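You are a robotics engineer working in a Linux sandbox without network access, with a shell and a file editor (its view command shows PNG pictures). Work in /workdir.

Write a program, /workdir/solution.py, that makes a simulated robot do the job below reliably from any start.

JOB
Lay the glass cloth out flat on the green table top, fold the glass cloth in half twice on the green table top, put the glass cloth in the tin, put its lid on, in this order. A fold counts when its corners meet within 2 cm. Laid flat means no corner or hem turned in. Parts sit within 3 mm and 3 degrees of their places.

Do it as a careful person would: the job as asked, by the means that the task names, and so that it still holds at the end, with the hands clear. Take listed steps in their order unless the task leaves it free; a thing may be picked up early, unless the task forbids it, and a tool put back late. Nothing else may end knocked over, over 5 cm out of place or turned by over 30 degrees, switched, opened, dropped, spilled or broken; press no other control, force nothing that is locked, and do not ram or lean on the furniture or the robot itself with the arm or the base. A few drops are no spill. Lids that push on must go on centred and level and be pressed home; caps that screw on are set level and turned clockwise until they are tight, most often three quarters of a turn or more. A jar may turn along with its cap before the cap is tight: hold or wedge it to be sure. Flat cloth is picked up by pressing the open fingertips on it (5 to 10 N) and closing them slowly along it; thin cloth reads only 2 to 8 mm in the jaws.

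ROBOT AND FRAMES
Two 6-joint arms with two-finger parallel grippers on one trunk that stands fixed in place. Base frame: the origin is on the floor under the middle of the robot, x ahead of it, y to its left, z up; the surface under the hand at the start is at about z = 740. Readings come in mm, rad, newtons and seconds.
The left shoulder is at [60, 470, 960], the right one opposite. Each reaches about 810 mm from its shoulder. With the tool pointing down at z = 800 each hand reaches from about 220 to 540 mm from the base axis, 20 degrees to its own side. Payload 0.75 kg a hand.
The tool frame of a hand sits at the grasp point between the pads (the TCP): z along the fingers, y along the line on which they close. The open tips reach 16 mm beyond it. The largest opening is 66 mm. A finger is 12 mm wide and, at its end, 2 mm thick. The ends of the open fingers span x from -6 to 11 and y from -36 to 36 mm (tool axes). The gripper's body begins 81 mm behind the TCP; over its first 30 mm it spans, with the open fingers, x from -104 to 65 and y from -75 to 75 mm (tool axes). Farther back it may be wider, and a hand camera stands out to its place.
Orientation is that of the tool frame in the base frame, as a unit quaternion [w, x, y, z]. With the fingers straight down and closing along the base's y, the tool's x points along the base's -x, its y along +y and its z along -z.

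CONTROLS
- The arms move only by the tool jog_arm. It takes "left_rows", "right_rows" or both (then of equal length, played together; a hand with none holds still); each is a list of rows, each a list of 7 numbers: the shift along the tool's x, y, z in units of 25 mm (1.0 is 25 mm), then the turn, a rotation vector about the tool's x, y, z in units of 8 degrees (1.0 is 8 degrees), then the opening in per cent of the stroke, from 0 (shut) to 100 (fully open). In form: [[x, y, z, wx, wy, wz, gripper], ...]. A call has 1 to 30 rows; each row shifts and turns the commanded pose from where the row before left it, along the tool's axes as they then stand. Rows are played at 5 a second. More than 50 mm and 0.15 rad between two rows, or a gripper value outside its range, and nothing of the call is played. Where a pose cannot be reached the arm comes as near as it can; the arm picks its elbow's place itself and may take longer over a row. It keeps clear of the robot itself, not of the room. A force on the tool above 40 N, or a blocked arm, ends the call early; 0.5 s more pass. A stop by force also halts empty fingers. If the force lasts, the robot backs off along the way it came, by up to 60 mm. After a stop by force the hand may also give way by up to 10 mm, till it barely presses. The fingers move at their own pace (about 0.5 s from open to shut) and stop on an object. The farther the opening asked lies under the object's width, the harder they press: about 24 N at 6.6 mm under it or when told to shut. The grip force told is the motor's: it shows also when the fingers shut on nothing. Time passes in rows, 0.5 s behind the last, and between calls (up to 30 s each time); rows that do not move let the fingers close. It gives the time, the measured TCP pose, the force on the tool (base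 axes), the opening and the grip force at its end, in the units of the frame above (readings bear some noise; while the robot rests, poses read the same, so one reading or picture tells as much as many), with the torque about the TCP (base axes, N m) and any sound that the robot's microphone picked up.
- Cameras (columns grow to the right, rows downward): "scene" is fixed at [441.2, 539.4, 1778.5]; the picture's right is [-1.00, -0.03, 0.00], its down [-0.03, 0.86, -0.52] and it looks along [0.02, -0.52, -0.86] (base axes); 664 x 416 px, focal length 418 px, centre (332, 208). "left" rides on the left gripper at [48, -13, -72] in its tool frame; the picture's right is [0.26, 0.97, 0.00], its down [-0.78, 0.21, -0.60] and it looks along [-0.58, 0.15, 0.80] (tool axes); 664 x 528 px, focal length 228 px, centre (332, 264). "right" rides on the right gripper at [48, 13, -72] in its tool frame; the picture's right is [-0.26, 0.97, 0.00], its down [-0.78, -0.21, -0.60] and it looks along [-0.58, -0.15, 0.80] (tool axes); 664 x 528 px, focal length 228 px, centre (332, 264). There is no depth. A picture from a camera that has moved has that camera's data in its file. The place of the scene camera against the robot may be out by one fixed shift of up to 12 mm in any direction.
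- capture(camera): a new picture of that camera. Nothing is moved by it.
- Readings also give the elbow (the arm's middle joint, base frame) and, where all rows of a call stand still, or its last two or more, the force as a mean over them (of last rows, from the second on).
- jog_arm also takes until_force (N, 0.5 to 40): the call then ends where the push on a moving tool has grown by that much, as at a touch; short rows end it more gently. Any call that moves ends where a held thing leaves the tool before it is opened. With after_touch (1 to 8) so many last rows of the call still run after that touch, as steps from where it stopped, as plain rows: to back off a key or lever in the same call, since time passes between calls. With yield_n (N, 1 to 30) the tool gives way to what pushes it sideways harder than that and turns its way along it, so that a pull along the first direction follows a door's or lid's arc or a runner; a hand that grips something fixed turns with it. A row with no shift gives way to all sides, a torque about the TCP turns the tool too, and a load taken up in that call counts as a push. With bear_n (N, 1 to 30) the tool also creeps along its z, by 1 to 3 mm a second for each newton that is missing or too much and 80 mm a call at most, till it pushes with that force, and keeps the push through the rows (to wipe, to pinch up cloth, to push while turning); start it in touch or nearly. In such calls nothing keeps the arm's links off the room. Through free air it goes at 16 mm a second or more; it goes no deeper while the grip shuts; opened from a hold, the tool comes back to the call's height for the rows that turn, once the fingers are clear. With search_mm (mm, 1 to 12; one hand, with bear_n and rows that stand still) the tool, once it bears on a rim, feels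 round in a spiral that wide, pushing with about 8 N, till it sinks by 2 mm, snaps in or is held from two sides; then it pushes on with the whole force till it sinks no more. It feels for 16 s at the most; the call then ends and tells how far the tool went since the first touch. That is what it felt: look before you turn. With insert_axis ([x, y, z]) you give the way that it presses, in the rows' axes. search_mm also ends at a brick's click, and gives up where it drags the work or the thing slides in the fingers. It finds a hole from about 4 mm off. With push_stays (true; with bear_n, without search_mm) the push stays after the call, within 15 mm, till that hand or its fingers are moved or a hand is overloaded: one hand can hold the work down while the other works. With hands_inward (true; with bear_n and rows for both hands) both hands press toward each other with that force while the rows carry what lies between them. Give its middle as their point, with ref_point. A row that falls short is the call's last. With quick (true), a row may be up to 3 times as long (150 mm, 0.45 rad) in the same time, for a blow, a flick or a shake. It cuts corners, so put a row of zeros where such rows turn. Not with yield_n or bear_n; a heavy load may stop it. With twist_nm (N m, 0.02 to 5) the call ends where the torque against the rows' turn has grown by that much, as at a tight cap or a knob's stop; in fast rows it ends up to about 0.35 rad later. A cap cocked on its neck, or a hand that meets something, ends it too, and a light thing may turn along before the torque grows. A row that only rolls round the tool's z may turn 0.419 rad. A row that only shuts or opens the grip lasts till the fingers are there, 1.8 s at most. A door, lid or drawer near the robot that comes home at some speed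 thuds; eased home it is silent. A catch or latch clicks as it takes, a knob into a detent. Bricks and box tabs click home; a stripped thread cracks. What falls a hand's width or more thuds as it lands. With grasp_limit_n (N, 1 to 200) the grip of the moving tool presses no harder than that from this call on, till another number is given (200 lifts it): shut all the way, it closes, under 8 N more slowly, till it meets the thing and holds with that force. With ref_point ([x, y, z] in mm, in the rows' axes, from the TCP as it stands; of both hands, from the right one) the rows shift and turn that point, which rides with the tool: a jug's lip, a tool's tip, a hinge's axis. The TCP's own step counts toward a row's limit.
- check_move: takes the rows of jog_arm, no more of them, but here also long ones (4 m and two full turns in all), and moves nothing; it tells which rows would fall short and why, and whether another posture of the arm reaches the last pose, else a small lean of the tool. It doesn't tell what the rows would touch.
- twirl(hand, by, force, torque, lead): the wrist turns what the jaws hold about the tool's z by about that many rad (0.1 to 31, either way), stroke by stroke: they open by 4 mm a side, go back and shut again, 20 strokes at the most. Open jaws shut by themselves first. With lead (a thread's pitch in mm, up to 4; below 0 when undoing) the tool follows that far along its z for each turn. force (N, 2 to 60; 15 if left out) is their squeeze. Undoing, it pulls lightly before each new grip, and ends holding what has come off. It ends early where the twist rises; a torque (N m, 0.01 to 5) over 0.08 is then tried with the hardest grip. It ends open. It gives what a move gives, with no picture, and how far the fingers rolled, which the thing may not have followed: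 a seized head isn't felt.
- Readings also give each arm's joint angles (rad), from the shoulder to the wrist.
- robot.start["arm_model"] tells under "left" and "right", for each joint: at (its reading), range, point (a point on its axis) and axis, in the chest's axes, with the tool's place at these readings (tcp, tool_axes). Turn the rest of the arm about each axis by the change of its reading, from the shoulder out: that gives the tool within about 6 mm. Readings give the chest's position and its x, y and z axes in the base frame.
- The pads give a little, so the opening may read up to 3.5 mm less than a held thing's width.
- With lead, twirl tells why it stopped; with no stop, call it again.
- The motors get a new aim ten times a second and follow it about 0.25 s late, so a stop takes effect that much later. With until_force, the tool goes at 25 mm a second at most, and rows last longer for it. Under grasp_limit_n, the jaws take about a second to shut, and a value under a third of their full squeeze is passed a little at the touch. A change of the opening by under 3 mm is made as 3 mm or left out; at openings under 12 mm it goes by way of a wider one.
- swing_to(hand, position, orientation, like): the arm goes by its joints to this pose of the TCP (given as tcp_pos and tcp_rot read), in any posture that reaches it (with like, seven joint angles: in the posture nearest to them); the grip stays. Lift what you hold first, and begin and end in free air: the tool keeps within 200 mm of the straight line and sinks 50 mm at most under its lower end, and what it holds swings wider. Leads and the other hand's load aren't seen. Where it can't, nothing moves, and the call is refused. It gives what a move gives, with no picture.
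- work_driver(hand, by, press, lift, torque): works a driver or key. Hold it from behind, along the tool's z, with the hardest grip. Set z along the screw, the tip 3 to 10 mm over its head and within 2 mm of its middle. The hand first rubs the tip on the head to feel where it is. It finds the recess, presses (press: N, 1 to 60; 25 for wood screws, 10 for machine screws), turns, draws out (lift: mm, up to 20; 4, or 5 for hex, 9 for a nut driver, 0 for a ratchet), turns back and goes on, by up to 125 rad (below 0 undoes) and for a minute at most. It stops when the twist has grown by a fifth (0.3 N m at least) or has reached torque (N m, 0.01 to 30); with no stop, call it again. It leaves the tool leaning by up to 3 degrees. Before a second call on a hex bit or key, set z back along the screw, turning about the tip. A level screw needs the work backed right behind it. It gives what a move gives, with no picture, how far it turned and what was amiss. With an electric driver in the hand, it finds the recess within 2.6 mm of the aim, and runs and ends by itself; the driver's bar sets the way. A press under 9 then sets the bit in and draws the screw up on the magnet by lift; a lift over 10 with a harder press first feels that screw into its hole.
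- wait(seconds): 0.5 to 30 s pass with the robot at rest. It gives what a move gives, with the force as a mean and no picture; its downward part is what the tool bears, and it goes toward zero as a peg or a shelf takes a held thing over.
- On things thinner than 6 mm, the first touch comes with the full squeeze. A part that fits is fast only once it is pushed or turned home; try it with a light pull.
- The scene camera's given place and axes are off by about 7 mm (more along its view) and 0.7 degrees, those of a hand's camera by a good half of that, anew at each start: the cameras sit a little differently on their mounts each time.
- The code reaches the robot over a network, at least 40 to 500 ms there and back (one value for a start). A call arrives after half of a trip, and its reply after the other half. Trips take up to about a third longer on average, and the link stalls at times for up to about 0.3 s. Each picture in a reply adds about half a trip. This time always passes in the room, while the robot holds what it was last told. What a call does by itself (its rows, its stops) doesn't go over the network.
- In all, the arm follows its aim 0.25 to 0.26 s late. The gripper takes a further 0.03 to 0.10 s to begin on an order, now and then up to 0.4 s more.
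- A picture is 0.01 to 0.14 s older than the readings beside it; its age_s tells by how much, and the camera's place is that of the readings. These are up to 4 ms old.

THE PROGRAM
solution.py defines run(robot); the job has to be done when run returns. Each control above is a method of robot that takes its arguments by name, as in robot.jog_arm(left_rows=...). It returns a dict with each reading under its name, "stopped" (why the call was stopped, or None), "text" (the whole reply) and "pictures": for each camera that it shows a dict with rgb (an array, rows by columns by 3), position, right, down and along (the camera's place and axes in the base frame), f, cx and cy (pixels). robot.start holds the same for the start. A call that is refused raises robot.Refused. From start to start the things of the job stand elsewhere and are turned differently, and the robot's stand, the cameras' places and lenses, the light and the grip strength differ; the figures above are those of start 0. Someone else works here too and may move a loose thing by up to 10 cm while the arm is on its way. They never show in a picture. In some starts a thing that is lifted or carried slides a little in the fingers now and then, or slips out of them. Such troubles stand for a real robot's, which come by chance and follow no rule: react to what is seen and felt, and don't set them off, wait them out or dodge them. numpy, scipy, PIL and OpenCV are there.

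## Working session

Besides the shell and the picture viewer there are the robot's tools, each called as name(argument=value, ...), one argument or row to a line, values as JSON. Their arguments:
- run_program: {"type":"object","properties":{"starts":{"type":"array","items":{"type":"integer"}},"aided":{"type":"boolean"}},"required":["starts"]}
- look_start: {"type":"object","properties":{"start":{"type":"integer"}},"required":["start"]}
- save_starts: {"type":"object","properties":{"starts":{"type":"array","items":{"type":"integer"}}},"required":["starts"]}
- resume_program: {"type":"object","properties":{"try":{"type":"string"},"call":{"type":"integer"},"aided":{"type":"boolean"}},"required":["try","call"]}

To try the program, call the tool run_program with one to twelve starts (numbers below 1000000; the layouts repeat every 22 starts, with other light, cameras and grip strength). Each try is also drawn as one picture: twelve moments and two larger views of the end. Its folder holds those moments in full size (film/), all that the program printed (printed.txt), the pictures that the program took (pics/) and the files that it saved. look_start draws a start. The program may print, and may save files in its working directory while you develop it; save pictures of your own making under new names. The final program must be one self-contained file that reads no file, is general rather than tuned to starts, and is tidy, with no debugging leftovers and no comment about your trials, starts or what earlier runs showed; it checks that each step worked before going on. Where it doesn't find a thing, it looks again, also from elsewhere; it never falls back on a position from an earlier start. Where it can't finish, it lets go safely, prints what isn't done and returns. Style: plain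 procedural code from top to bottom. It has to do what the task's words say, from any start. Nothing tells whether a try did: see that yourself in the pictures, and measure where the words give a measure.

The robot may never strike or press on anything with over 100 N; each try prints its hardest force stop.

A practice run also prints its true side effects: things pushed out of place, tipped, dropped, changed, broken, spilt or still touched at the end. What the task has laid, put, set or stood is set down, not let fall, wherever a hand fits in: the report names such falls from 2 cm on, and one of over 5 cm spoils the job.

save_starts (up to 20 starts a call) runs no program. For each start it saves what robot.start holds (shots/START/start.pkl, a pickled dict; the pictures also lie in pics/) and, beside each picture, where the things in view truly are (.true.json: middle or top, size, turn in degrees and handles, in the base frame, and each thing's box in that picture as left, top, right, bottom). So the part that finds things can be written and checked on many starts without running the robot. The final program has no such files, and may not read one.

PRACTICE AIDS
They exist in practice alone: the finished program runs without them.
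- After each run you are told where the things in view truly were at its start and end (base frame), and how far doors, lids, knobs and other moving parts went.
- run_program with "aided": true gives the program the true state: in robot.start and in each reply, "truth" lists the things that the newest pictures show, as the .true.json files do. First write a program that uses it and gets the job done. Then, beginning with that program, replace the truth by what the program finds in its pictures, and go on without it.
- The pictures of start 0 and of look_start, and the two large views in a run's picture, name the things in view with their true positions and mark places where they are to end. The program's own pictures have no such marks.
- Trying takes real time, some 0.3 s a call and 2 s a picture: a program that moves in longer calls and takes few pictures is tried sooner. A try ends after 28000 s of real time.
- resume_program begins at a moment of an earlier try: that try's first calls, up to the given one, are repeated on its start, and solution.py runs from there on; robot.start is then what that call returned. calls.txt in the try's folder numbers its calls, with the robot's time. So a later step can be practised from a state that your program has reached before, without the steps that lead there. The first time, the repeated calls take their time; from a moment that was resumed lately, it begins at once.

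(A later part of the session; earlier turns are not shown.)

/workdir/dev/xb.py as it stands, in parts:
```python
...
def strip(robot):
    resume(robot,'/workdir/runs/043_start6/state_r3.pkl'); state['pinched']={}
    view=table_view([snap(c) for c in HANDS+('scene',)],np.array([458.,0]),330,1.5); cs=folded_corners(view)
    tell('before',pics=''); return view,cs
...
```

run_program(
  starts=[0,1,2,3,4,6,7,9,10,13,8,11],
  aided=true,
)

```text
start 0: the program ran to its end; ended at 459 s after 315 calls; force stops 0; side effects: none; picture: runs/048_start0/film.png
truly, at the start (base frame, mm): glass cloth middle [490.0, -174.0, 761.0], its own corners [[417.0, -138.0, 741.0], [398.0, -264.0, 741.0], [547.0, -149.0, 771.0], [539.0, -61.0, 741.0]], 24% lying open; green table top top [570.0, -135.0, 740.0], turned 90.0 degrees; tin top [410.0, -480.0, 744.0], turned -90.0 degrees; tin lid middle [502.0, 192.0, 757.0], turned 142.0 degrees; tin middle [410.0, -480.0, 765.0], turned -90.0 degrees
truly, at the end (base frame, mm): glass cloth middle [389.0, -158.0, 746.0], its own corners [[257.0, -22.0, 755.0], [494.0, -18.0, 741.0], [583.0, -242.0, 745.0], [307.0, -121.0, 742.0]], 57% lying open; green table top top [570.0, -135.0, 740.0], turned 90.0 degrees; tin top [410.0, -480.0, 744.0], turned -90.0 degrees; tin lid middle [585.0, 246.0, 757.0], turned 179.0 degrees; tube sleeve middle [363.0, 429.0, 775.0], turned -90.0 degrees; tube sleeve middle [411.0, 429.0, 775.0], turned -90.0 degrees; tube sleeve middle [363.0, 475.0, 775.0], turned -90.0 degrees; tube sleeve middle [411.0, 475.0, 775.0], turned -90.0 degrees; blue sample tube middle [459.0, 429.0, 785.0], turned -90.0 degrees; tube sleeve middle [363.0, 521.0, 775.0], turned -90.0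 degrees; tin middle [410.0, -480.0, 765.0], turned -90.0 degrees; centrifuge tube rack middle [435.0, 475.0, 755.0], turned -90.0 degrees; red sample tube middle [459.0, 475.0, 785.0], turned -90.0 degrees
Not done: laying the cloth flat, folding it twice, putting it in the tin, putting the lid on (debug time limit).

start 1: the program ran to its end; ended at 460 s after 314 calls; force stops 1, the hardest at 42 N; side effects: none; picture: runs/048_start1/film.png
truly, at the start (base frame, mm): glass cloth middle [470.0, -3.0, 761.0], its own corners [[381.0, 41.0, 741.0], [388.0, -84.0, 741.0], [502.0, -14.0, 804.0], [493.0, 113.0, 742.0]], 22% lying open; green table top top [570.0, -35.0, 740.0], turned 90.0 degrees; tin top [410.0, -380.0, 744.0], turned -90.0 degrees; tin lid middle [396.0, 251.0, 757.0], turned 18.0 degrees; tin middle [410.0, -380.0, 765.0], turned -90.0 degrees
truly, at the end (base frame, mm): glass cloth middle [362.0, 5.0, 745.0], its own corners [[271.0, -102.0, 750.0], [512.0, -82.0, 741.0], [538.0, 153.0, 756.0], [277.0, 171.0, 753.0]], 69% lying open; green table top top [570.0, -35.0, 740.0], turned 90.0 degrees; tin top [410.0, -380.0, 744.0], turned -90.0 degrees; tin lid middle [588.0, 337.0, 757.0], turned 0.0 degrees; tin middle [410.0, -380.0, 765.0], turned -90.0 degrees; tube sleeve middle [363.0, 529.0, 775.0], turned -90.0 degrees
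Not done: laying the cloth flat, folding it twice, putting it in the tin, putting the lid on (debug time limit).

start 2: the program ran to its end; ended at 449 s after 260 calls; force stops 0; side effects: none; picture: runs/048_start2/film.png
truly, at the start (base frame, mm): glass cloth middle [484.0, 13.0, 756.0], its own corners [[417.0, 82.0, 752.0], [364.0, -34.0, 741.0], [557.0, -22.0, 741.0], [584.0, 106.0, 742.0]], 30% lying open; green table top top [570.0, -35.0, 740.0], turned 90.0 degrees; tin top [410.0, -380.0, 744.0], turned -90.0 degrees; tin lid middle [443.0, 275.0, 757.0], turned 82.0 degrees; tin middle [410.0, -380.0, 765.0], turned -90.0 degrees
truly, at the end (base frame, mm): glass cloth middle [415.0, -22.0, 741.0], its own corners [[225.0, 144.0, 741.0], [265.0, -176.0, 748.0], [597.0, -192.0, 745.0], [579.0, 162.0, 741.0]], 99% lying open; green table top top [570.0, -35.0, 740.0], turned 90.0 degrees; tin top [410.0, -380.0, 744.0], turned -90.0 degrees; tin lid middle [590.0, 346.0, 757.0], turned 90.0 degrees; tin middle [410.0, -380.0, 765.0], turned -90.0 degrees; tube sleeve middle [363.0, 529.0, 775.0], turned -90.0 degrees
Not done: laying the cloth flat, folding it twice, putting it in the tin, putting the lid on (debug time limit).

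start 3: the program ran to its end; ended at 484 s after 345 calls; force stops 1, the hardest at 44 N; side effects: none; picture: runs/048_start3/film.png
truly, at the start (base frame, mm): glass cloth middle [469.0, -72.0, 761.0], its own corners [[389.0, -28.0, 741.0], [388.0, -174.0, 741.0], [515.0, -68.0, 741.0], [428.0, 49.0, 741.0]], 25% lying open; green table top top [570.0, -35.0, 740.0], turned 90.0 degrees; tin top [410.0, -380.0, 744.0], turned -90.0 degrees; tin lid middle [428.0, 221.0, 757.0], turned 176.0 degrees; tin middle [410.0, -380.0, 765.0], turned -90.0 degrees
truly, at the end (base frame, mm): green table top top [570.0, -35.0, 740.0], turned 90.0 degrees; tin top [410.0, -380.0, 744.0], turned -90.0 degrees; tin lid middle [410.0, -380.0, 799.0], turned 180.0 degrees; tin middle [410.0, -380.0, 765.0], turned -90.0 degrees; tube sleeve middle [363.0, 529.0, 775.0], turned -90.0 degrees

start 4: the program ran to its end; ended at 469 s after 250 calls; force stops 0; side effects: none; picture: runs/048_start4/film.png
truly, at the start (base frame, mm): glass cloth middle [493.0, -51.0, 758.0], its own corners [[419.0, 7.0, 741.0], [373.0, -97.0, 741.0], [569.0, -58.0, 741.0], [543.0, 69.0, 741.0]], 28% lying open; green table top top [570.0, -35.0, 740.0], turned 90.0 degrees; tin top [410.0, -380.0, 744.0], turned -90.0 degrees; tin lid middle [438.0, 262.0, 757.0], turned -104.0 degrees; tin middle [410.0, -380.0, 765.0], turned -90.0 degrees
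truly, at the end (base frame, mm): glass cloth middle [341.0, -17.0, 746.0], its own corners [[415.0, 89.0, 744.0], [423.0, 79.0, 756.0], [301.0, -118.0, 750.0], [415.0, 90.0, 742.0]], 26% lying open; green table top top [570.0, -35.0, 740.0], turned 90.0 degrees; tin top [410.0, -380.0, 744.0], turned -90.0 degrees; tin lid middle [590.0, 351.0, 757.0], turned -90.0 degrees; tin middle [410.0, -380.0, 765.0], turned -90.0 degrees; tube sleeve middle [363.0, 529.0, 775.0], turned -90.0 degrees
Not done: folding it twice, putting it in the tin, putting the lid on (debug time limit).

start 6: the program ran to its end; ended at 435 s after 297 calls; force stops 0; side effects: none; picture: runs/048_start6/film.png
truly, at the start (base frame, mm): glass cloth middle [465.0, -1.0, 764.0], its own corners [[409.0, 48.0, 749.0], [372.0, -93.0, 741.0], [538.0, -2.0, 747.0], [461.0, 72.0, 741.0]], 22% lying open; green table top top [570.0, -35.0, 740.0], turned 90.0 degrees; tin top [410.0, -380.0, 744.0], turned -90.0 degrees; tin lid middle [450.0, 277.0, 757.0], turned -157.0 degrees; tin middle [410.0, -380.0, 765.0], turned -90.0 degrees
truly, at the end (base frame, mm): glass cloth middle [407.0, -55.0, 744.0], its own corners [[267.0, 50.0, 759.0], [556.0, 37.0, 760.0], [572.0, 24.0, 747.0], [351.0, -100.0, 741.0]], 49% lying open; green table top top [570.0, -35.0, 740.0], turned 90.0 degrees; tin top [410.0, -380.0, 744.0], turned -90.0 degrees; tin lid middle [587.0, 339.0, 757.0], turned 179.0 degrees; tin middle [410.0, -380.0, 765.0], turned -90.0 degrees; tube sleeve middle [363.0, 529.0, 775.0], turned -90.0 degrees
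Not done: laying the cloth flat, folding it twice, putting it in the tin, putting the lid on (debug time limit).

start 7: the program ran to its end; ended at 451 s after 261 calls; force stops 0; side effects: none; picture: runs/048_start7/film.png
truly, at the start (base frame, mm): glass cloth middle [530.0, 42.0, 759.0], its own corners [[440.0, 112.0, 741.0], [407.0, -23.0, 741.0], [622.0, 29.0, 759.0], [642.0, 150.0, 741.0]], 26% lying open; green table top top [570.0, 65.0, 740.0], turned 90.0 degrees; tin top [410.0, -280.0, 744.0], turned -90.0 degrees; tin lid middle [597.0, 414.0, 757.0], turned -2.0 degrees; tin middle [410.0, -280.0, 765.0], turned -90.0 degrees
truly, at the end (base frame, mm): glass cloth middle [392.0, 113.0, 745.0], its own corners [[545.0, -34.0, 754.0], [245.0, -13.0, 743.0], [369.0, 195.0, 754.0], [549.0, 167.0, 741.0]], 61% lying open; green table top top [570.0, 65.0, 740.0], turned 90.0 degrees; tin top [410.0, -280.0, 744.0], turned -90.0 degrees; tin lid middle [597.0, 414.0, 757.0], turned -2.0 degrees; tin middle [410.0, -280.0, 765.0], turned -90.0 degrees
Not done: laying the cloth flat, folding it twice, putting it in the tin, putting the lid on (debug time limit).

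start 9: the program ran to its end; ended at 673 s after 373 calls; force stops 0; side effects: none; picture: runs/048_start9/film.png
truly, at the start (base frame, mm): glass cloth middle [476.0, -150.0, 759.0], its own corners [[386.0, -132.0, 741.0], [399.0, -252.0, 741.0], [546.0, -132.0, 741.0], [444.0, -41.0, 741.0]], 24% lying open; green table top top [570.0, -135.0, 740.0], turned 90.0 degrees; tin top [410.0, -480.0, 744.0], turned -90.0 degrees; tin lid middle [408.0, 161.0, 757.0], turned -57.0 degrees; tin middle [410.0, -480.0, 765.0], turned -90.0 degrees
truly, at the end (base frame, mm): glass cloth middle [406.0, -465.0, 748.0], its own corners [[325.0, -371.0, 754.0], [333.0, -371.0, 757.0], [317.0, -403.0, 759.0], [325.0, -371.0, 752.0]], 27% lying open; green table top top [570.0, -135.0, 740.0], turned 90.0 degrees; tin lid middle [410.0, -479.0, 799.0], turned 0.0 degrees; tube sleeve middle [363.0, 429.0, 775.0], turned -90.0 degrees; tube sleeve middle [411.0, 429.0, 775.0], turned -90.0 degrees; tube sleeve middle [363.0, 475.0, 775.0], turned -90.0 degrees; tube sleeve middle [411.0, 475.0, 775.0], turned -90.0 degrees; blue sample tube middle [459.0, 429.0, 785.0], turned -90.0 degrees; tube sleeve middle [363.0, 521.0, 775.0], turned -90.0 degrees; tin middle [410.0, -480.0, 765.0], turned -90.0 degrees; centrifuge tube rack middle [435.0, 475.0, 755.0], turned -90.0 degrees; red sample tube middle [459.0, 475.0, 785.0], turned -90.0 degrees; tube sleeve middle [411.0, 521.0, 775.0], turned -90.0 degrees; yellow sample tube middle [507.0, 429.0, 785.0], turned -90.0 degrees

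start 10: the program ran to its end; ended at 437 s after 289 calls; force stops 0; side effects: none; picture: runs/048_start10/film.png
truly, at the start (base frame, mm): glass cloth middle [487.0, -16.0, 762.0], its own corners [[416.0, 32.0, 744.0], [393.0, -82.0, 741.0], [547.0, -28.0, 741.0], [526.0, 94.0, 741.0]], 26% lying open; green table top top [570.0, -35.0, 740.0], turned 90.0 degrees; tin top [410.0, -380.0, 744.0], turned -90.0 degrees; tin lid middle [529.0, 247.0, 757.0], turned -1.0 degrees; tin middle [410.0, -380.0, 765.0], turned -90.0 degrees
truly, at the end (base frame, mm): glass cloth middle [370.0, -5.0, 743.0], its own corners [[277.0, 180.0, 755.0], [550.0, 140.0, 750.0], [512.0, -201.0, 749.0], [276.0, -114.0, 743.0]], 82% lying open; green table top top [570.0, -35.0, 740.0], turned 90.0 degrees; tin top [410.0, -380.0, 744.0], turned -90.0 degrees; tin lid middle [597.0, 341.0, 757.0], turned 1.0 degrees; tin middle [410.0, -380.0, 765.0], turned -90.0 degrees; tube sleeve middle [363.0, 529.0, 775.0], turned -90.0 degrees; tube sleeve middle [411.0, 529.0, 775.0], turned -90.0 degrees
Not done: laying the cloth flat, folding it twice, putting it in the tin, putting the lid on (debug time limit).

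start 13: the program ran to its end; ended at 461 s after 313 calls; force stops 0; side effects: none; picture: runs/048_start13/film.png
truly, at the start (base frame, mm): glass cloth middle [418.0, -74.0, 767.0], its own corners [[351.0, -31.0, 741.0], [344.0, -169.0, 741.0], [473.0, -56.0, 813.0], [391.0, 36.0, 741.0]], 21% lying open; green table top top [570.0, -85.0, 740.0], turned 90.0 degrees; tin top [410.0, -430.0, 744.0], turned -90.0 degrees; tin lid middle [461.0, 222.0, 757.0], turned 17.0 degrees; tin middle [410.0, -430.0, 765.0], turned -90.0 degrees
truly, at the end (base frame, mm): glass cloth middle [407.0, -72.0, 744.0], its own corners [[611.0, -44.0, 744.0], [390.0, -183.0, 749.0], [267.0, 11.0, 742.0], [531.0, 70.0, 744.0]], 57% lying open; green table top top [570.0, -85.0, 740.0], turned 90.0 degrees; tin top [410.0, -430.0, 744.0], turned -90.0 degrees; tin lid middle [585.0, 291.0, 757.0], turned 0.0 degrees; tube sleeve middle [363.0, 479.0, 775.0], turned -90.0 degrees; tin middle [410.0, -430.0, 765.0], turned -90.0 degrees; tube sleeve middle [411.0, 479.0, 775.0], turned -90.0 degrees; tube sleeve middle [363.0, 525.0, 775.0], turned -90.0 degrees; blue sample tube middle [459.0, 479.0, 785.0], turned -90.0 degrees; tube sleeve middle [411.0, 525.0, 775.0], turned -90.0 degrees
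Not done: laying the cloth flat, folding it twice, putting it in the tin, putting the lid on (debug time limit).

start 8: the program ran to its end; ended at 436 s after 309 calls; force stops 0; side effects: none; picture: runs/048_start8/film.png
truly, at the start (base frame, mm): glass cloth middle [520.0, 64.0, 762.0], its own corners [[435.0, 89.0, 741.0], [452.0, -42.0, 741.0], [561.0, 74.0, 803.0], [539.0, 202.0, 741.0]], 21% lying open; green table top top [570.0, 65.0, 740.0], turned 90.0 degrees; tin top [410.0, -280.0, 744.0], turned -90.0 degrees; tin lid middle [465.0, 334.0, 757.0], turned 6.0 degrees; tin middle [410.0, -280.0, 765.0], turned -90.0 degrees
truly, at the end (base frame, mm): glass cloth middle [422.0, 77.0, 750.0], its own corners [[262.0, -73.0, 741.0], [600.0, -23.0, 752.0], [561.0, 115.0, 741.0], [376.0, 170.0, 748.0]], 54% lying open; green table top top [570.0, 65.0, 740.0], turned 90.0 degrees; tin top [412.0, -287.0, 744.0], turned -88.0 degrees; tin lid middle [594.0, 443.0, 757.0], turned 1.0 degrees; tin middle [412.0, -287.0, 765.0], turned -88.0 degrees
Not done: laying the cloth flat, folding it twice, putting it in the tin, putting the lid on (debug time limit).

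start 11: the program ran to its end; ended at 469 s after 270 calls; force stops 0; side effects: none; picture: runs/048_start11/film.png
truly, at the start (base frame, mm): glass cloth middle [445.0, -68.0, 763.0], its own corners [[364.0, -6.0, 741.0], [349.0, -152.0, 741.0], [489.0, -34.0, 798.0], [520.0, 48.0, 741.0]], 20% lying open; green table top top [570.0, -35.0, 740.0], turned 90.0 degrees; tin top [410.0, -380.0, 744.0], turned -90.0 degrees; tin lid middle [400.0, 277.0, 757.0], turned 177.0 degrees; tin middle [410.0, -380.0, 765.0], turned -90.0 degrees
truly, at the end (base frame, mm): glass cloth middle [406.0, 32.0, 747.0], its own corners [[174.0, 23.0, 734.0], [454.0, 222.0, 741.0], [552.0, 91.0, 741.0], [392.0, 13.0, 748.0]], 61% lying open; green table top top [570.0, -35.0, 740.0], turned 90.0 degrees; tin top [410.0, -380.0, 744.0], turned -90.0 degrees; tin lid middle [591.0, 340.0, 757.0], turned 179.0 degrees; tin middle [410.0, -380.0, 765.0], turned -90.0 degrees; tube sleeve middle [363.0, 529.0, 775.0], turned -90.0 degrees
Not done: laying the cloth flat, folding it twice, putting it in the tin, putting the lid on (debug time limit).
```

```bash
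cd /workdir; for s in 0 1 2 3 4 6 7 8 9 10 11 13; do echo "== $s"; grep -E "ROUND|JUDGE|PAIRS (NOW|PADT|INTIN|TIN|FINAL)|ENDS (lifted|up|done)|bare\?|SLIPPED| lay |TURN| pull |UNFIN" runs/048_start$s/log.txt | python3 -c "
import sys,re
out=[]
for l in sys.stdin:
    w=l.split(); t=w[0].split('.')[0]
    if w[1]=='ROUND': out.append('\n %s R f%s a%s'%(t,w[2],w[5]))
    elif w[1]=='PAIRS':
        d=re.findall(r'\d+',' '.join(w[3:]))
        if len(d)==2 or int(d[-1])<100: out.append(w[2].replace('NOW','')+'('+','.join(d if len(d)==2 else d[-1:])+')')
    elif w[1]=='JUDGE': out.append('J%s/%s'%(w[3][0],w[4]))
    elif w[1]=='ENDS': out.append('\n      '+' '.join(w[2:]).split(' tip')[0]+' g'+l.split(' g ')[1].strip())
    elif w[1]=='lay': out.append('in' if float(w[2])>float(w[3]) else 'OUT')
    elif w[1]=='bare?': out.append('bare %s/%s'%(w[3],w[4]))
    else: out.append(w[1])
s=' '.join(out); s=re.sub(r'\n (\d+ R f0)',r' | \1',s); print(s)
"; done
```

```text
== 0
 | 28 R f0 a0.24 pull  | 55 R f0 a0.34 pull  | 86 R f0 a0.34 in  | 142 R f0 a0.86 OUT  | 182 R f0 a0.96 in  | 221 R f0 a1.05 
 262 R f1 a0.53 (3,4) JT/2.00 
 283 R f1 a0.53 (3,4) JT/2.24 
      lifted l top (-7 8 14) (-61 -23 -47) low (280 22 -45) (281 22 -49) hp 87 lp 4 max 345 xy 345 g(9.9 4.6) bare 0.47/0.53 
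      up l top (-3 -7 23) (-127 -163 10) low (-1 0 7) (1 0 2) hp 200 lp 5 max 207 xy 207 g(27.7 28.5) 
      done l top (6 -6 15) (-122 -168 11) low (-2 0 6) (2 0 1) hp 206 lp 6 max 209 xy 209 g(47.9 47.9) 
 341 R f2 a0.28 JT/209.0 in  | 410 R f0 a0.55 in  | 455 R f0 a0.60 UNFINISHED
== 1
 | 29 R f0 a0.23 pull  | 63 R f0 a0.36 in  | 112 R f0 a1.01 OUT  | 157 R f0 a1.04 
 201 R f1 a0.53 (7,17) JT/15.8 
 224 R f1 a0.53 (8,16) JT/15.6 
      lifted l top (-6 16 -3) (-3 12 24) low (290 17 -48) (279 28 -52) hp 27 lp 16 max 302 xy 296 g(2.90 5.5) bare 0.00/1.00 SLIPPED 
 276 R f1 a0.27 (17,24) JF/16.3 
      lifted l top (11 5 -35) (25 3 -18) low (122 2 -46) (112 14 -50) hp 22 lp 16 max 112 xy 111 g(3.8 2.70) bare 0.00/1.00 SLIPPED 
 323 R f1 a0.18 (76) JF/11.7 
 344 R f1 a0.18 (76) JF/11.4 in  | 409 R f0 a0.33 (13,57) in  | 456 R f0 a0.72 UNFINISHED
== 2
 | 32 R f0 a0.30 pull  | 68 R f0 a0.45 in  | 126 R f0 a0.94 OUT  | 173 R f0 a1.04 in  | 227 R f0 a1.04 OUT  | 278 R f0 a1.05 in  | 334 R f0 a1.06 
 389 R f1 a0.53 (6,38) JT/37.1 in  | 443 R f0 a1.05 UNFINISHED
== 3
 | 27 R f0 a0.24 pull  | 57 R f0 a0.35 in  | 104 R f0 a1.01 OUT  | 143 R f0 a1.04 
 219 R f1 a0.55 (14,34) JF/34.5 in  | 260 R f0 a1.05 
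 302 R f1 a0.53 (3,6) JT/2.83 
 319 R f1 a0.50 (3,8) JT/4.1 
      lifted l top (1 8 7) (0 -1 16) low (291 27 -34) (289 26 -36) hp 13 lp 3 max 297 xy 292 g(2.90 4.3) bare 0.00/1.00 
      up l top (-17 0 17) (-4 -8 15) low (1 0 6) (-1 0 5) hp 15 lp 2 max 21 xy 18 g(27.8 28.4) 
      done l top (-12 2 9) (-2 -2 11) low (1 0 3) (-1 0 2) hp 11 lp 2 max 14 xy 13 g(48.1 47.8) 
 375 R f2 a0.26 (14) JT/13.2 
 393 R f2 a0.27 (14) JT/12.4 PADTAKEN(15) INTIN(37) TIN(37) FINAL(37)
== 4
 | 40 R f0 a0.29 pull  | 80 R f0 a0.45 in  | 137 R f0 a0.67 OUT  | 188 R f0 a0.87 in  | 244 R f0 a1.01 OUT  | 302 R f0 a1.06 
 351 R f1 a0.54 (2,2) JT/1.00 
 378 R f1 a0.54 (2,2) JT/1.00 
      lifted l top (-5 8 13) (0 12 8) low (280 31 -42) (281 32 -44) hp 8 lp 2 max 293 xy 287 g(7.7 4.2) bare 0.00/1.00 
      up l top (1 -15 20) (-127 -204 12) low (0 -1 5) (0 1 3) hp 228 lp 3 max 241 xy 241 g(28.0 28.0) 
      done l top (8 -10 16) (-114 -208 10) low (0 0 4) (0 0 2) hp 232 lp 2 max 237 xy 237 g(47.6 48.3) 
 462 R f2 a0.28 UNFINISHED
== 6
 | 45 R f0 a0.21 pull  | 81 R f0 a0.41 (48,94) in  | 132 R f0 a1.00 OUT  | 171 R f0 a1.05 in  | 218 R f0 a1.04 
 255 R f1 a0.53 (6,10) JT/9.4 
 276 R f1 a0.52 (7,10) JT/9.4 
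      lifted l top (3 8 12) (3 -2 17) low (282 31 -31) (287 27 -35) hp 11 lp 8 max 290 xy 285 g(2.80 4.3) bare 0.00/1.00 
      up l top (-8 -10 12) (3 -12 12) low (-2 0 11) (2 0 6) hp 11 lp 6 max 15 xy 14 g(27.9 28.2) 
      done l top (-15 0 6) (8 -13 10) low (-2 1 8) (2 -1 4) hp 27 lp 6 max 27 xy 26 g(48.7 47.7) 
 337 R f2 a0.26 (27) JT/26.4 in  | 387 R f0 a0.45 in  | 431 R f0 a0.51 UNFINISHED
== 7
 | 17 R f0 a0.26 pull  | 68 R f0 a0.48 in  | 146 R f0 a0.96 OUT  | 206 R f0 a1.05 
 246 R f1 a0.53 (2,3) JT/2.00 
 270 R f1 a0.52 (2,2) JT/2.24 
      lifted r top (-5 9 15) (1 -3 7) low (286 21 -39) (286 21 -41) hp 16 lp 2 max 297 xy 291 g(9.6 4.3) bare 0.00/1.00 
      up r top (-10 -5 19) (-146 -165 30) low (0 0 3) (0 0 1) hp 210 lp 2 max 222 xy 220 g(27.7 28.4) 
      done r top (0 -4 12) (-140 -169 29) low (0 0 3) (0 0 1) hp 216 lp 2 max 221 xy 219 g(47.9 48.2) 
 339 R f2 a0.27 JT/219.5 in  | 395 R f0 a0.48 in  | 444 R f0 a0.63 UNFINISHED
== 8
 | 27 R f0 a0.21 pull  | 60 R f0 a0.29 in  | 111 R f0 a1.03 OUT  | 156 R f0 a1.05 
 192 R f1 a0.53 (4,16) JT/9.2 
 214 R f1 a0.53 (3,16) JT/8.5 
      lifted r top (-4 12 -6) (0 15 17) low (279 30 -37) (287 33 -50) hp 24 lp 16 max 295 xy 292 g(10.3 4.1) bare 0.00/1.00 
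      up r top (-142 -176 9) (0 0 15) low (-4 -2 12) (4 2 1) hp 227 lp 13 max 230 xy 230 g(28.4 28.1) 
      done r top (-140 -180 9) (0 1 10) low (-1 -1 8) (1 1 1) hp 229 lp 8 max 230 xy 229 g(47.9 47.9) 
 271 R f2 a0.28 JT/229.4 SLIPPED  | 324 R f0 a0.30 pull  | 358 R f0 a0.35 pull  | 391 R f0 a0.39 in  | 433 R f0 a0.57 UNFINISHED
== 9
 | 77 R f0 a0.23 pull  | 113 R f0 a0.33 in  | 173 R f0 a0.99 OUT  | 222 R f0 a1.05 
 271 R f1 a0.53 (2,6) JT/3.6 
 295 R f1 a0.50 (2,8) JT/3.6 
      lifted l top (-2 8 13) (1 7 26) low (282 25 -32) (282 26 -34) hp 13 lp 2 max 288 xy 285 g(3.1 6.2) bare 0.08/0.92 
      up l top (-14 0 19) (-2 -2 7) low (0 -1 6) (0 1 4) hp 16 lp 3 max 21 xy 14 g(28.3 27.8) 
      done l top (-10 2 9) (-4 -2 7) low (0 0 5) (0 0 4) hp 7 lp 2 max 11 xy 10 g(48.0 47.8) 
 367 R f2 a0.27 (11) JT/10.0 
 391 R f2 a0.27 (11) JT/10.2 PADTAKEN(15) INTIN(34) TIN(35) FINAL(36)
== 10
 | 30 R f0 a0.25 pull  | 72 R f0 a0.44 in  | 123 R f0 a1.02 OUT  | 170 R f0 a1.04 
 219 R f1 a0.52 (5,5) JT/5.0 
 243 R f1 a0.53 (5,5) JT/5.0 
      lifted l top (6 8 14) (7 20 8) low (285 46 -46) (291 41 -43) hp 13 lp 8 max 293 xy 287 g(2.20 5.5) bare 0.00/1.00 
      up l top (-42 -26 9) (-56 -22 19) low (-4 2 1) (4 -2 2) hp 18 lp 8 max 65 xy 63 g(28.5 28.1) 
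      done l top (-44 -22 10) (-58 -24 17) low (-4 2 1) (4 -2 1) hp 15 lp 8 max 67 xy 65 g(48.1 48.5) 
 310 R f2 a0.24 (67) JF/64.8 in  | 383 R f0 a0.54 in  | 432 R f0 a0.87 UNFINISHED
== 11
 | 47 R f0 a0.21 pull  | 102 R f0 a0.25 in  | 162 R f0 a1.04 
 208 R f1 a0.53 (5,8) JT/4.0 
 234 R f1 a0.53 (6,8) JT/5.0 
      lifted l top (-65 -24 -45) (2 5 28) low (278 11 -44) (282 11 -47) hp 103 lp 5 max 349 xy 349 g(1.50 2.60) bare 0.16/0.84 
      up l top (-168 -211 3) (28 -17 1) low (-2 0 6) (2 0 3) hp 276 lp 4 max 276 xy 276 g(28.1 27.8) 
      done l top (-172 -214 2) (33 -20 1) low (-1 0 6) (1 0 3) hp 282 lp 4 max 282 xy 282 g(48.1 48.5) 
 312 R f2 a0.32 JF/281.6 in  | 374 R f0 a0.49 in  | 425 R f0 a0.64 pull  | 462 R f0 a0.62 UNFINISHED
== 13
 | 27 R f0 a0.23 pull  | 55 R f0 a0.28 in  | 105 R f0 a1.03 in  | 152 R f0 a1.06 
 219 R f1 a0.53 (9,15) JT/10.8 
 240 R f1 a0.51 (8,14) JT/10.2 
      lifted l top (-3 16 7) (-2 11 18) low (289 14 -42) (283 12 -45) hp 12 lp 7 max 297 xy 292 g(2.60 6.1) bare 0.00/1.00 
      up l top (-15 6 19) (8 4 7) low (3 2 7) (-3 -2 5) hp 26 lp 7 max 26 xy 23 g(27.5 27.5) 
      done l top (-14 8 13) (8 5 5) low (2 2 5) (-2 -2 3) hp 24 lp 7 max 24 xy 22 g(48.0 47.5) 
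 299 R f2 a0.27 (24) JT/22.2 in  | 356 R f0 a0.51 (5,89) in  | 397 R f0 a0.48 (8,37) in  | 457 R f0 a0.60 UNFINISHED
```

```bash
cd /workdir; cat dev/cz.py; for s in 0 1 3 4 6 7 8 9 10 11 13; do echo "== $s"; awk '/ROUND 1/{n++} n>=2' runs/048_start$s/log.txt | grep -E "TRUE survey|pressed l|closed|ENDS (taken|out|laid)|lower|EMPTY" | head -9 | cut -c1-190; done
```

```text
# cz.py out cols run:start:time+cam ... crop about the fingertips, enlarged
import sys; sys.path.insert(0,'/workdir/dev')
import dl,cv2,numpy as np
ims=[]
for a in sys.argv[3:]:
    run,s,*ts=a.split(':'); caps=dl.load('/workdir/runs/%s_start%s'%(run,s))
    for t in ts:
        h={'l':'left','r':'right','s':'scene'}[t[-1]]
        c=[c for c in caps if c['cam']==h and c['read']['time']>=float(t[:-1])-.06][0]; im=c['pic']['rgb']
        im=cv2.resize(im[140:280,230:440],None,fx=2.3,fy=2.3,interpolation=cv2.INTER_CUBIC)
        im=(255*(im/255.)**.7).astype(np.uint8)
        cv2.putText(im,'%s %.0f%s'%(s,c['read']['time'],h[0]),(2,12),0,.45,(255,255,0),1); ims.append(im)
dl.grid(ims,int(sys.argv[2]),sys.argv[1])
== 0
295.2 pressed left=([1.99 -0.04 7.4] -0.47) right=([3.0 0.90 5.2] 1.48)
296.6 pressed left=([2.00 0.44 3.0] 1.37) right=([4.2 2.20 4.9] 6.6)
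298.0 pressed left=([2.03 0.45 3.0] 9.1) right=([4.2 2.09 4.8] 7.4)
307.1 closed left=([16.2 -3.8 3.8] 9.9) right=([21.7 4.0 4.9] 6.8)
308.8 ENDS taken l top (-8 8 14) (-4 -3 5) low (313 26 -6) (314 26 -10) hp 15 lp 4 max 323 xy 323 tip (0 0 0) ref (307 37 752) g (9.9 4.6)
317.6 ENDS out l top (-84 -10 129) (-136 -167 11) low (0 0 6) (0 0 2) hp 203 lp 4 max 216 xy 215 tip (-85 -19 115) ref (430 59 740) g (9.9 4.6)
317.6 lower [433.2 60.7] [449.3 -112.5] 5.3 173.9 3.5
322.6 ENDS laid l top (-32 -4 31) (-126 -163 11) low (0 0 6) (0 0 2) hp 186 lp 4 max 207 xy 207 tip (-32 -17 20) ref (430 59 740) g (9.9 4.6)
330.4 pressed left=([-0.05 -1.32 6.6] 0.87) right=([4.2 0.39 6.5] 2.65)
== 1
237.9 pressed left=([3.6 -0.43 7.0] -0.04) right=([-0.45 -0.60 3.5] 0.99)
239.3 pressed left=([3.4 0.61 4.1] 1.31) right=([0.42 0.88 2.82] 3.4)
240.8 pressed left=([3.6 0.39 3.7] 11.0) right=([0.92 1.10 2.60] 6.7)
250.5 closed left=([20.3 -2.43 5.3] 7.0) right=([17.0 3.3 2.97] 6.8)
252.4 ENDS taken l top (-5 17 -3) (-3 13 25) low (322 21 -5) (311 32 -9) hp 28 lp 16 max 327 xy 327 tip (0 0 0) ref (306 59 750) g (2.90 5.7)
262.6 ENDS out l top (-83 -1 112) (-70 -8 135) low (5 -6 5) (-5 6 1) hp 27 lp 16 max 150 xy 88 tip (-78 -17 115) ref (428 78 740) g (2.90 5.3)
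262.6 lower [436.5 72.6] [443.1 -73.5] 2.60 146.3 3.9
274.0 TRUE survey open 0.26 top 773.0 ((435 72 745) (327 75 773) (324 77 749) (424 84 741))
276.7 TRUE survey open 0.26 top 773.0 ((435 72 745) (327 75 773) (324 77 749) (424 84 741))
== 3
311.1 pressed left=([0.56 4.2 2.85] 11.6) right=([-0.75 -2.58 4.9] 15.1)
319.7 TRUE survey open 0.49 top 757.0 ((620 89 748) (279 68 749) (275 69 742) (618 88 746))
331.9 pressed left=([0.77 2.87 1.85] 9.7) right=([-3.0 0.89 8.1] 13.9)
340.8 closed left=([16.1 -1.04 3.0] 4.6) right=([17.3 5.7 8.3] 6.4)
342.4 ENDS taken l top (0 8 7) (-1 0 16) low (321 33 4) (319 32 2) hp 12 lp 3 max 324 xy 324 tip (0 0 0) ref (301 56 744) g (2.90 4.3)
351.5 ENDS out l top (-91 -10 109) (-89 -18 117) low (1 0 8) (-1 0 6) hp 11 lp 3 max 143 xy 93 tip (-97 -19 104) ref (438 80 740) g (2.90 4.1)
351.5 lower [437.2 83.0] [447.6 -90.6] 3.4 174.0 3.3
356.8 ENDS laid l top (-26 -6 12) (-24 -14 21) low (0 0 8) (0 0 6) hp 12 lp 2 max 31 xy 28 tip (-31 -16 9) ref (434 82 740) g (2.90 4.3)
364.8 pressed left=([0.28 0.76 6.0] 12.9) right=([0.03 2.56 10.5] 15.0)
== 4
395.6 pressed left=([0.72 1.02 5.3] 0.64) right=([0.53 -1.17 3.2] -0.26)
397.6 pressed left=([1.30 0.11 4.4] 8.7) right=([1.05 -0.74 2.49] 3.6)
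399.4 pressed left=([1.29 0.21 4.4] 8.6) right=([1.49 -0.22 2.20] 8.8)
410.5 closed left=([15.5 -2.05 5.1] 8.0) right=([19.2 2.09 2.42] 7.0)
412.7 ENDS taken l top (-5 9 13) (-2 18 8) low (314 37 -3) (315 38 -5) hp 11 lp 2 max 322 xy 321 tip (0 0 0) ref (306 55 750) g (7.7 4.2)
426.9 ENDS out l top (-76 -19 127) (-150 -202 15) low (0 -1 8) (0 1 6) hp 227 lp 3 max 253 xy 252 tip (-79 -27 114) ref (425 88 740) g (8.0 4.2)
426.9 lower [426.4 87.4] [449.1 -89.0] 7.3 177.9 4.9
435.0 ENDS laid l top (-26 -12 31) (-126 -204 12) low (0 0 8) (0 0 6) hp 218 lp 2 max 241 xy 241 tip (-30 -20 18) ref (425 88 740) g (8.0 4.2)
446.8 pressed left=([-0.10 -0.29 7.5] 3.3) right=([1.95 -2.39 4.1] 1.58)
== 6
288.7 pressed left=([-0.33 2.81 0.17] 6.4) right=([3.0 2.17 4.9] 2.01)
290.2 pressed left=([-0.44 2.81 0.07] 7.9) right=([3.8 3.2 4.6] 6.3)
299.6 closed left=([14.0 -1.30 0.66] 3.1) right=([22.2 3.5 4.8] 6.5)
301.8 ENDS taken l top (3 7 12) (3 -2 17) low (312 33 8) (317 30 4) hp 10 lp 7 max 316 xy 316 tip (0 0 0) ref (305 60 743) g (2.80 4.3)
311.2 ENDS out l top (-72 -39 115) (-70 -48 120) low (-3 1 11) (3 -1 7) hp 10 lp 7 max 143 xy 87 tip (-80 -47 103) ref (423 107 740) g (2.80 4.0)
311.2 lower [421.6 107.8] [445.9 -65.4] 8.0 174.9 3.9
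316.6 ENDS laid l top (-29 -12 21) (-25 -21 25) low (-2 1 16) (2 -1 10) hp 11 lp 7 max 37 xy 34 tip (-36 -21 9) ref (426 108 740) g (2.80 4.0)
324.7 pressed left=([-0.85 0.99 3.9] 11.8) right=([3.3 1.61 7.6] 4.8)
326.1 pressed left=([-0.85 1.09 3.9] 13.1) right=([3.4 2.14 7.4] 9.3)
== 7
285.9 pressed left=([-0.74 2.35 5.7] 14.3) right=([-2.84 -0.29 2.44] 7.4)
293.2 closed left=([17.0 -3.1 6.0] 4.3) right=([13.8 2.92 2.86] 9.9)
295.0 ENDS taken r top (-6 8 15) (-1 4 10) low (316 23 -1) (316 23 -3) hp 8 lp 2 max 323 xy 322 tip (0 0 0) ref (303 -65 744) g (9.6 4.3)
307.8 ENDS out r top (-92 5 120) (-176 -158 37) low (0 0 3) (0 0 1) hp 201 lp 2 max 240 xy 237 tip (-94 -6 105) ref (436 -72 740) g (9.6 4.3)
307.8 lower [443.3 100.4] [436.1 -73.8] -2.36 174.4 3.1
315.0 ENDS laid r top (-30 -2 23) (-150 -162 30) low (0 0 3) (0 0 1) hp 200 lp 2 max 223 xy 221 tip (-32 -15 9) ref (434 -73 740) g (9.6 4.3)
325.9 pressed left=([-0.16 -0.15 7.3] 13.4) right=([-0.92 -1.81 5.2] 11.6)
339.5 TRUE survey open 0.26 top 769.0 ((436 -72 752) (436 -76 743) (437 -76 741) (297 93 769))
357.2 pressed left=([-2.05 2.67 5.2] 12.4) right=([-2.87 0.61 4.9] 12.8)
== 8
226.1 pressed left=([2.06 -0.48 5.7] -0.57) right=([-0.85 0.76 5.3] 0.20)
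227.6 pressed left=([1.71 -0.80 3.9] 1.63) right=([-1.19 -0.17 2.20] 2.89)
228.9 pressed left=([2.00 -1.52 3.6] 6.2) right=([-1.04 -0.19 2.03] 11.2)
237.6 closed left=([16.5 -4.5 3.3] 6.4) right=([17.1 2.25 2.35] 10.7)
239.3 ENDS taken r top (-1 13 -5) (0 13 18) low (314 33 5) (322 36 -8) hp 23 lp 16 max 324 xy 324 tip (0 0 0) ref (306 -57 749) g (10.3 4.2)
248.3 ENDS out r top (-148 -176 12) (-82 -2 131) low (-4 -2 14) (4 2 1) hp 221 lp 16 max 234 xy 234 tip (-92 -18 114) ref (440 -76 740) g (10.4 4.0)
248.3 lower [446.3 96.6] [439.4 -74.2] -2.33 170.9 2.66
253.2 ENDS laid r top (-140 -176 10) (-22 -3 35) low (-4 -2 15) (4 2 1) hp 210 lp 17 max 229 xy 229 tip (-33 -19 17) ref (440 -76 740) g (10.4 4.0)
260.9 pressed left=([1.09 -1.60 5.8] 0.94) right=([-0.33 0.40 5.5] 1.21)
== 9
310.8 pressed left=([3.3 2.62 3.2] 11.3) right=([-2.19 1.39 5.8] 7.0)
321.9 closed left=([17.3 -1.04 4.2] 6.2) right=([19.6 4.0 5.8] 7.2)
323.7 ENDS taken l top (-4 7 13) (-1 6 26) low (310 29 3) (310 30 1) hp 13 lp 2 max 315 xy 315 tip (0 0 0) ref (305 37 745) g (3.1 6.2)
336.5 ENDS out l top (-86 -2 112) (-80 -6 121) low (0 0 7) (0 0 6) hp 12 lp 2 max 140 xy 87 tip (-91 -11 100) ref (434 52 740) g (2.90 6.0)
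336.5 lower [434.6 53.3] [436.1 -122.1] 0.52 175.4 3.6
343.5 ENDS laid l top (-24 -3 18) (-16 -4 27) low (0 -1 7) (0 1 6) hp 12 lp 2 max 27 xy 25 tip (-30 -15 9) ref (430 52 740) g (3.4 6.0)
354.9 pressed left=([2.77 0.18 7.1] 13.9) right=([-0.12 2.38 7.6] 6.2)
354.9 ENDS pressed l top (-15 1 19) (-3 -2 7) low (0 -1 6) (0 1 4) hp 17 lp 3 max 21 xy 15 tip (-51 -9 7) ref (447 42 740) g (11.5 12.0)
367.5 TRUE survey open 0.27 top 757.0 ((434 53 745) (431 51 747) (425 55 749) (435 54 744))
== 10
256.5 pressed left=([3.4 -1.57 5.5] 0.10) right=([-1.54 -0.68 2.84] 0.04)
258.0 pressed left=([2.78 0.02 1.03] 1.25) right=([-1.32 -1.32 -0.13] -0.41)
259.5 pressed left=([2.89 -0.10 0.75] 9.2) right=([-1.57 -2.07 -3.1] 1.19)
261.0 pressed left=([2.89 -0.10 0.75] 8.8) right=([-1.10 -1.51 -3.5] 6.3)
270.2 closed left=([16.1 -4.3 1.47] 2.60) right=([16.2 0.28 -3.5] 6.7)
272.1 ENDS taken l top (6 8 15) (7 20 10) low (320 52 -6) (325 48 -4) hp 13 lp 7 max 322 xy 321 tip (0 0 0) ref (299 50 750) g (2.20 5.5)
282.2 ENDS out l top (-40 -50 126) (-40 -38 120) low (-4 2 3) (4 -2 6) hp 14 lp 8 max 138 xy 65 tip (-52 -58 112) ref (398 112 740) g (2.20 5.2)
282.2 lower [396.0 99.7] [437.3 -68.7] 13.8 173.4 3.4
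287.9 ENDS laid l top (-20 -28 31) (-22 -16 26) low (-4 2 2) (4 -2 2) hp 13 lp 8 max 45 xy 35 tip (-31 -36 18) ref (400 112 740) g (2.20 5.2)
== 11
250.2 pressed left=([1.57 -0.38 6.8] 0.32) right=([1.13 0.34 6.2] 3.1)
251.9 pressed left=([0.35 1.43 2.30] 0.30) right=([2.42 1.75 5.9] 6.1)
253.6 pressed left=([0.91 1.26 1.40] 8.1) right=([2.52 1.65 5.8] 7.1)
264.3 closed left=([15.8 -3.0 2.23] 4.4) right=([20.0 3.5 6.4] 3.7)
266.4 ENDS taken l top (-32 -6 0) (2 5 28) low (314 12 0) (318 12 -3) hp 45 lp 5 max 350 xy 350 tip (0 0 0) ref (309 71 747) g (1.50 2.60)
278.9 ENDS out l top (-182 -208 2) (-70 -12 140) low (-2 0 7) (2 0 3) hp 265 lp 5 max 278 xy 278 tip (-86 -16 115) ref (434 89 740) g (1.50 2.60)
278.9 lower [434.4 87.9] [454.3 -82.5] 6.6 171.5 4.2
286.3 ENDS laid l top (-162 -211 4) (-16 -15 43) low (-2 0 8) (2 0 3) hp 247 lp 6 max 267 xy 267 tip (-32 -21 19) ref (434 90 740) g (1.50 2.60)
297.2 pressed left=([-0.05 -0.69 5.9] 1.62) right=([3.4 1.59 8.2] 5.8)
== 13
252.6 pressed left=([3.7 0.21 5.5] 0.07) right=([4.9 -1.84 5.1] 2.39)
254.0 pressed left=([3.3 1.26 4.2] 9.2) right=([6.2 -0.37 4.7] 5.7)
262.8 closed left=([17.1 -3.3 4.6] 7.8) right=([23.9 2.65 4.9] 8.2)
264.5 ENDS taken l top (-3 16 7) (-3 11 18) low (322 16 -2) (316 14 -5) hp 12 lp 7 max 326 xy 325 tip (0 0 0) ref (313 53 750) g (2.60 6.2)
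274.7 ENDS out l top (-88 -10 120) (-84 -16 129) low (2 2 8) (-2 -2 5) hp 12 lp 7 max 149 xy 92 tip (-90 -25 115) ref (436 80 740) g (2.60 4.6)
274.7 lower [442.9 81.3] [442.7 -82.9] -0.08 164.2 11.5
279.9 ENDS laid l top (-33 8 21) (-26 4 30) low (3 2 12) (-3 -2 6) hp 12 lp 9 max 38 xy 36 tip (-34 -11 19) ref (442 75 740) g (2.60 4.6)
288.2 pressed left=([1.64 -1.69 7.4] 2.29) right=([3.8 -1.05 8.0] 2.34)
289.6 pressed left=([1.81 -2.03 6.7] 9.8) right=([5.3 -0.73 7.8] 7.4)
```

```bash
cd /workdir; python3 dev/cz.py a 3 048:0:308.8l 048:4:412.7l 048:7:295r 048:8:239.3r 048:11:266.4l 048:1:252.4l 048:3:342.4l 048:6:301.8l 048:9:323.7l 048:10:272.1l 048:13:264.5l 048:4:412.7r
```

```text
(no output)
```

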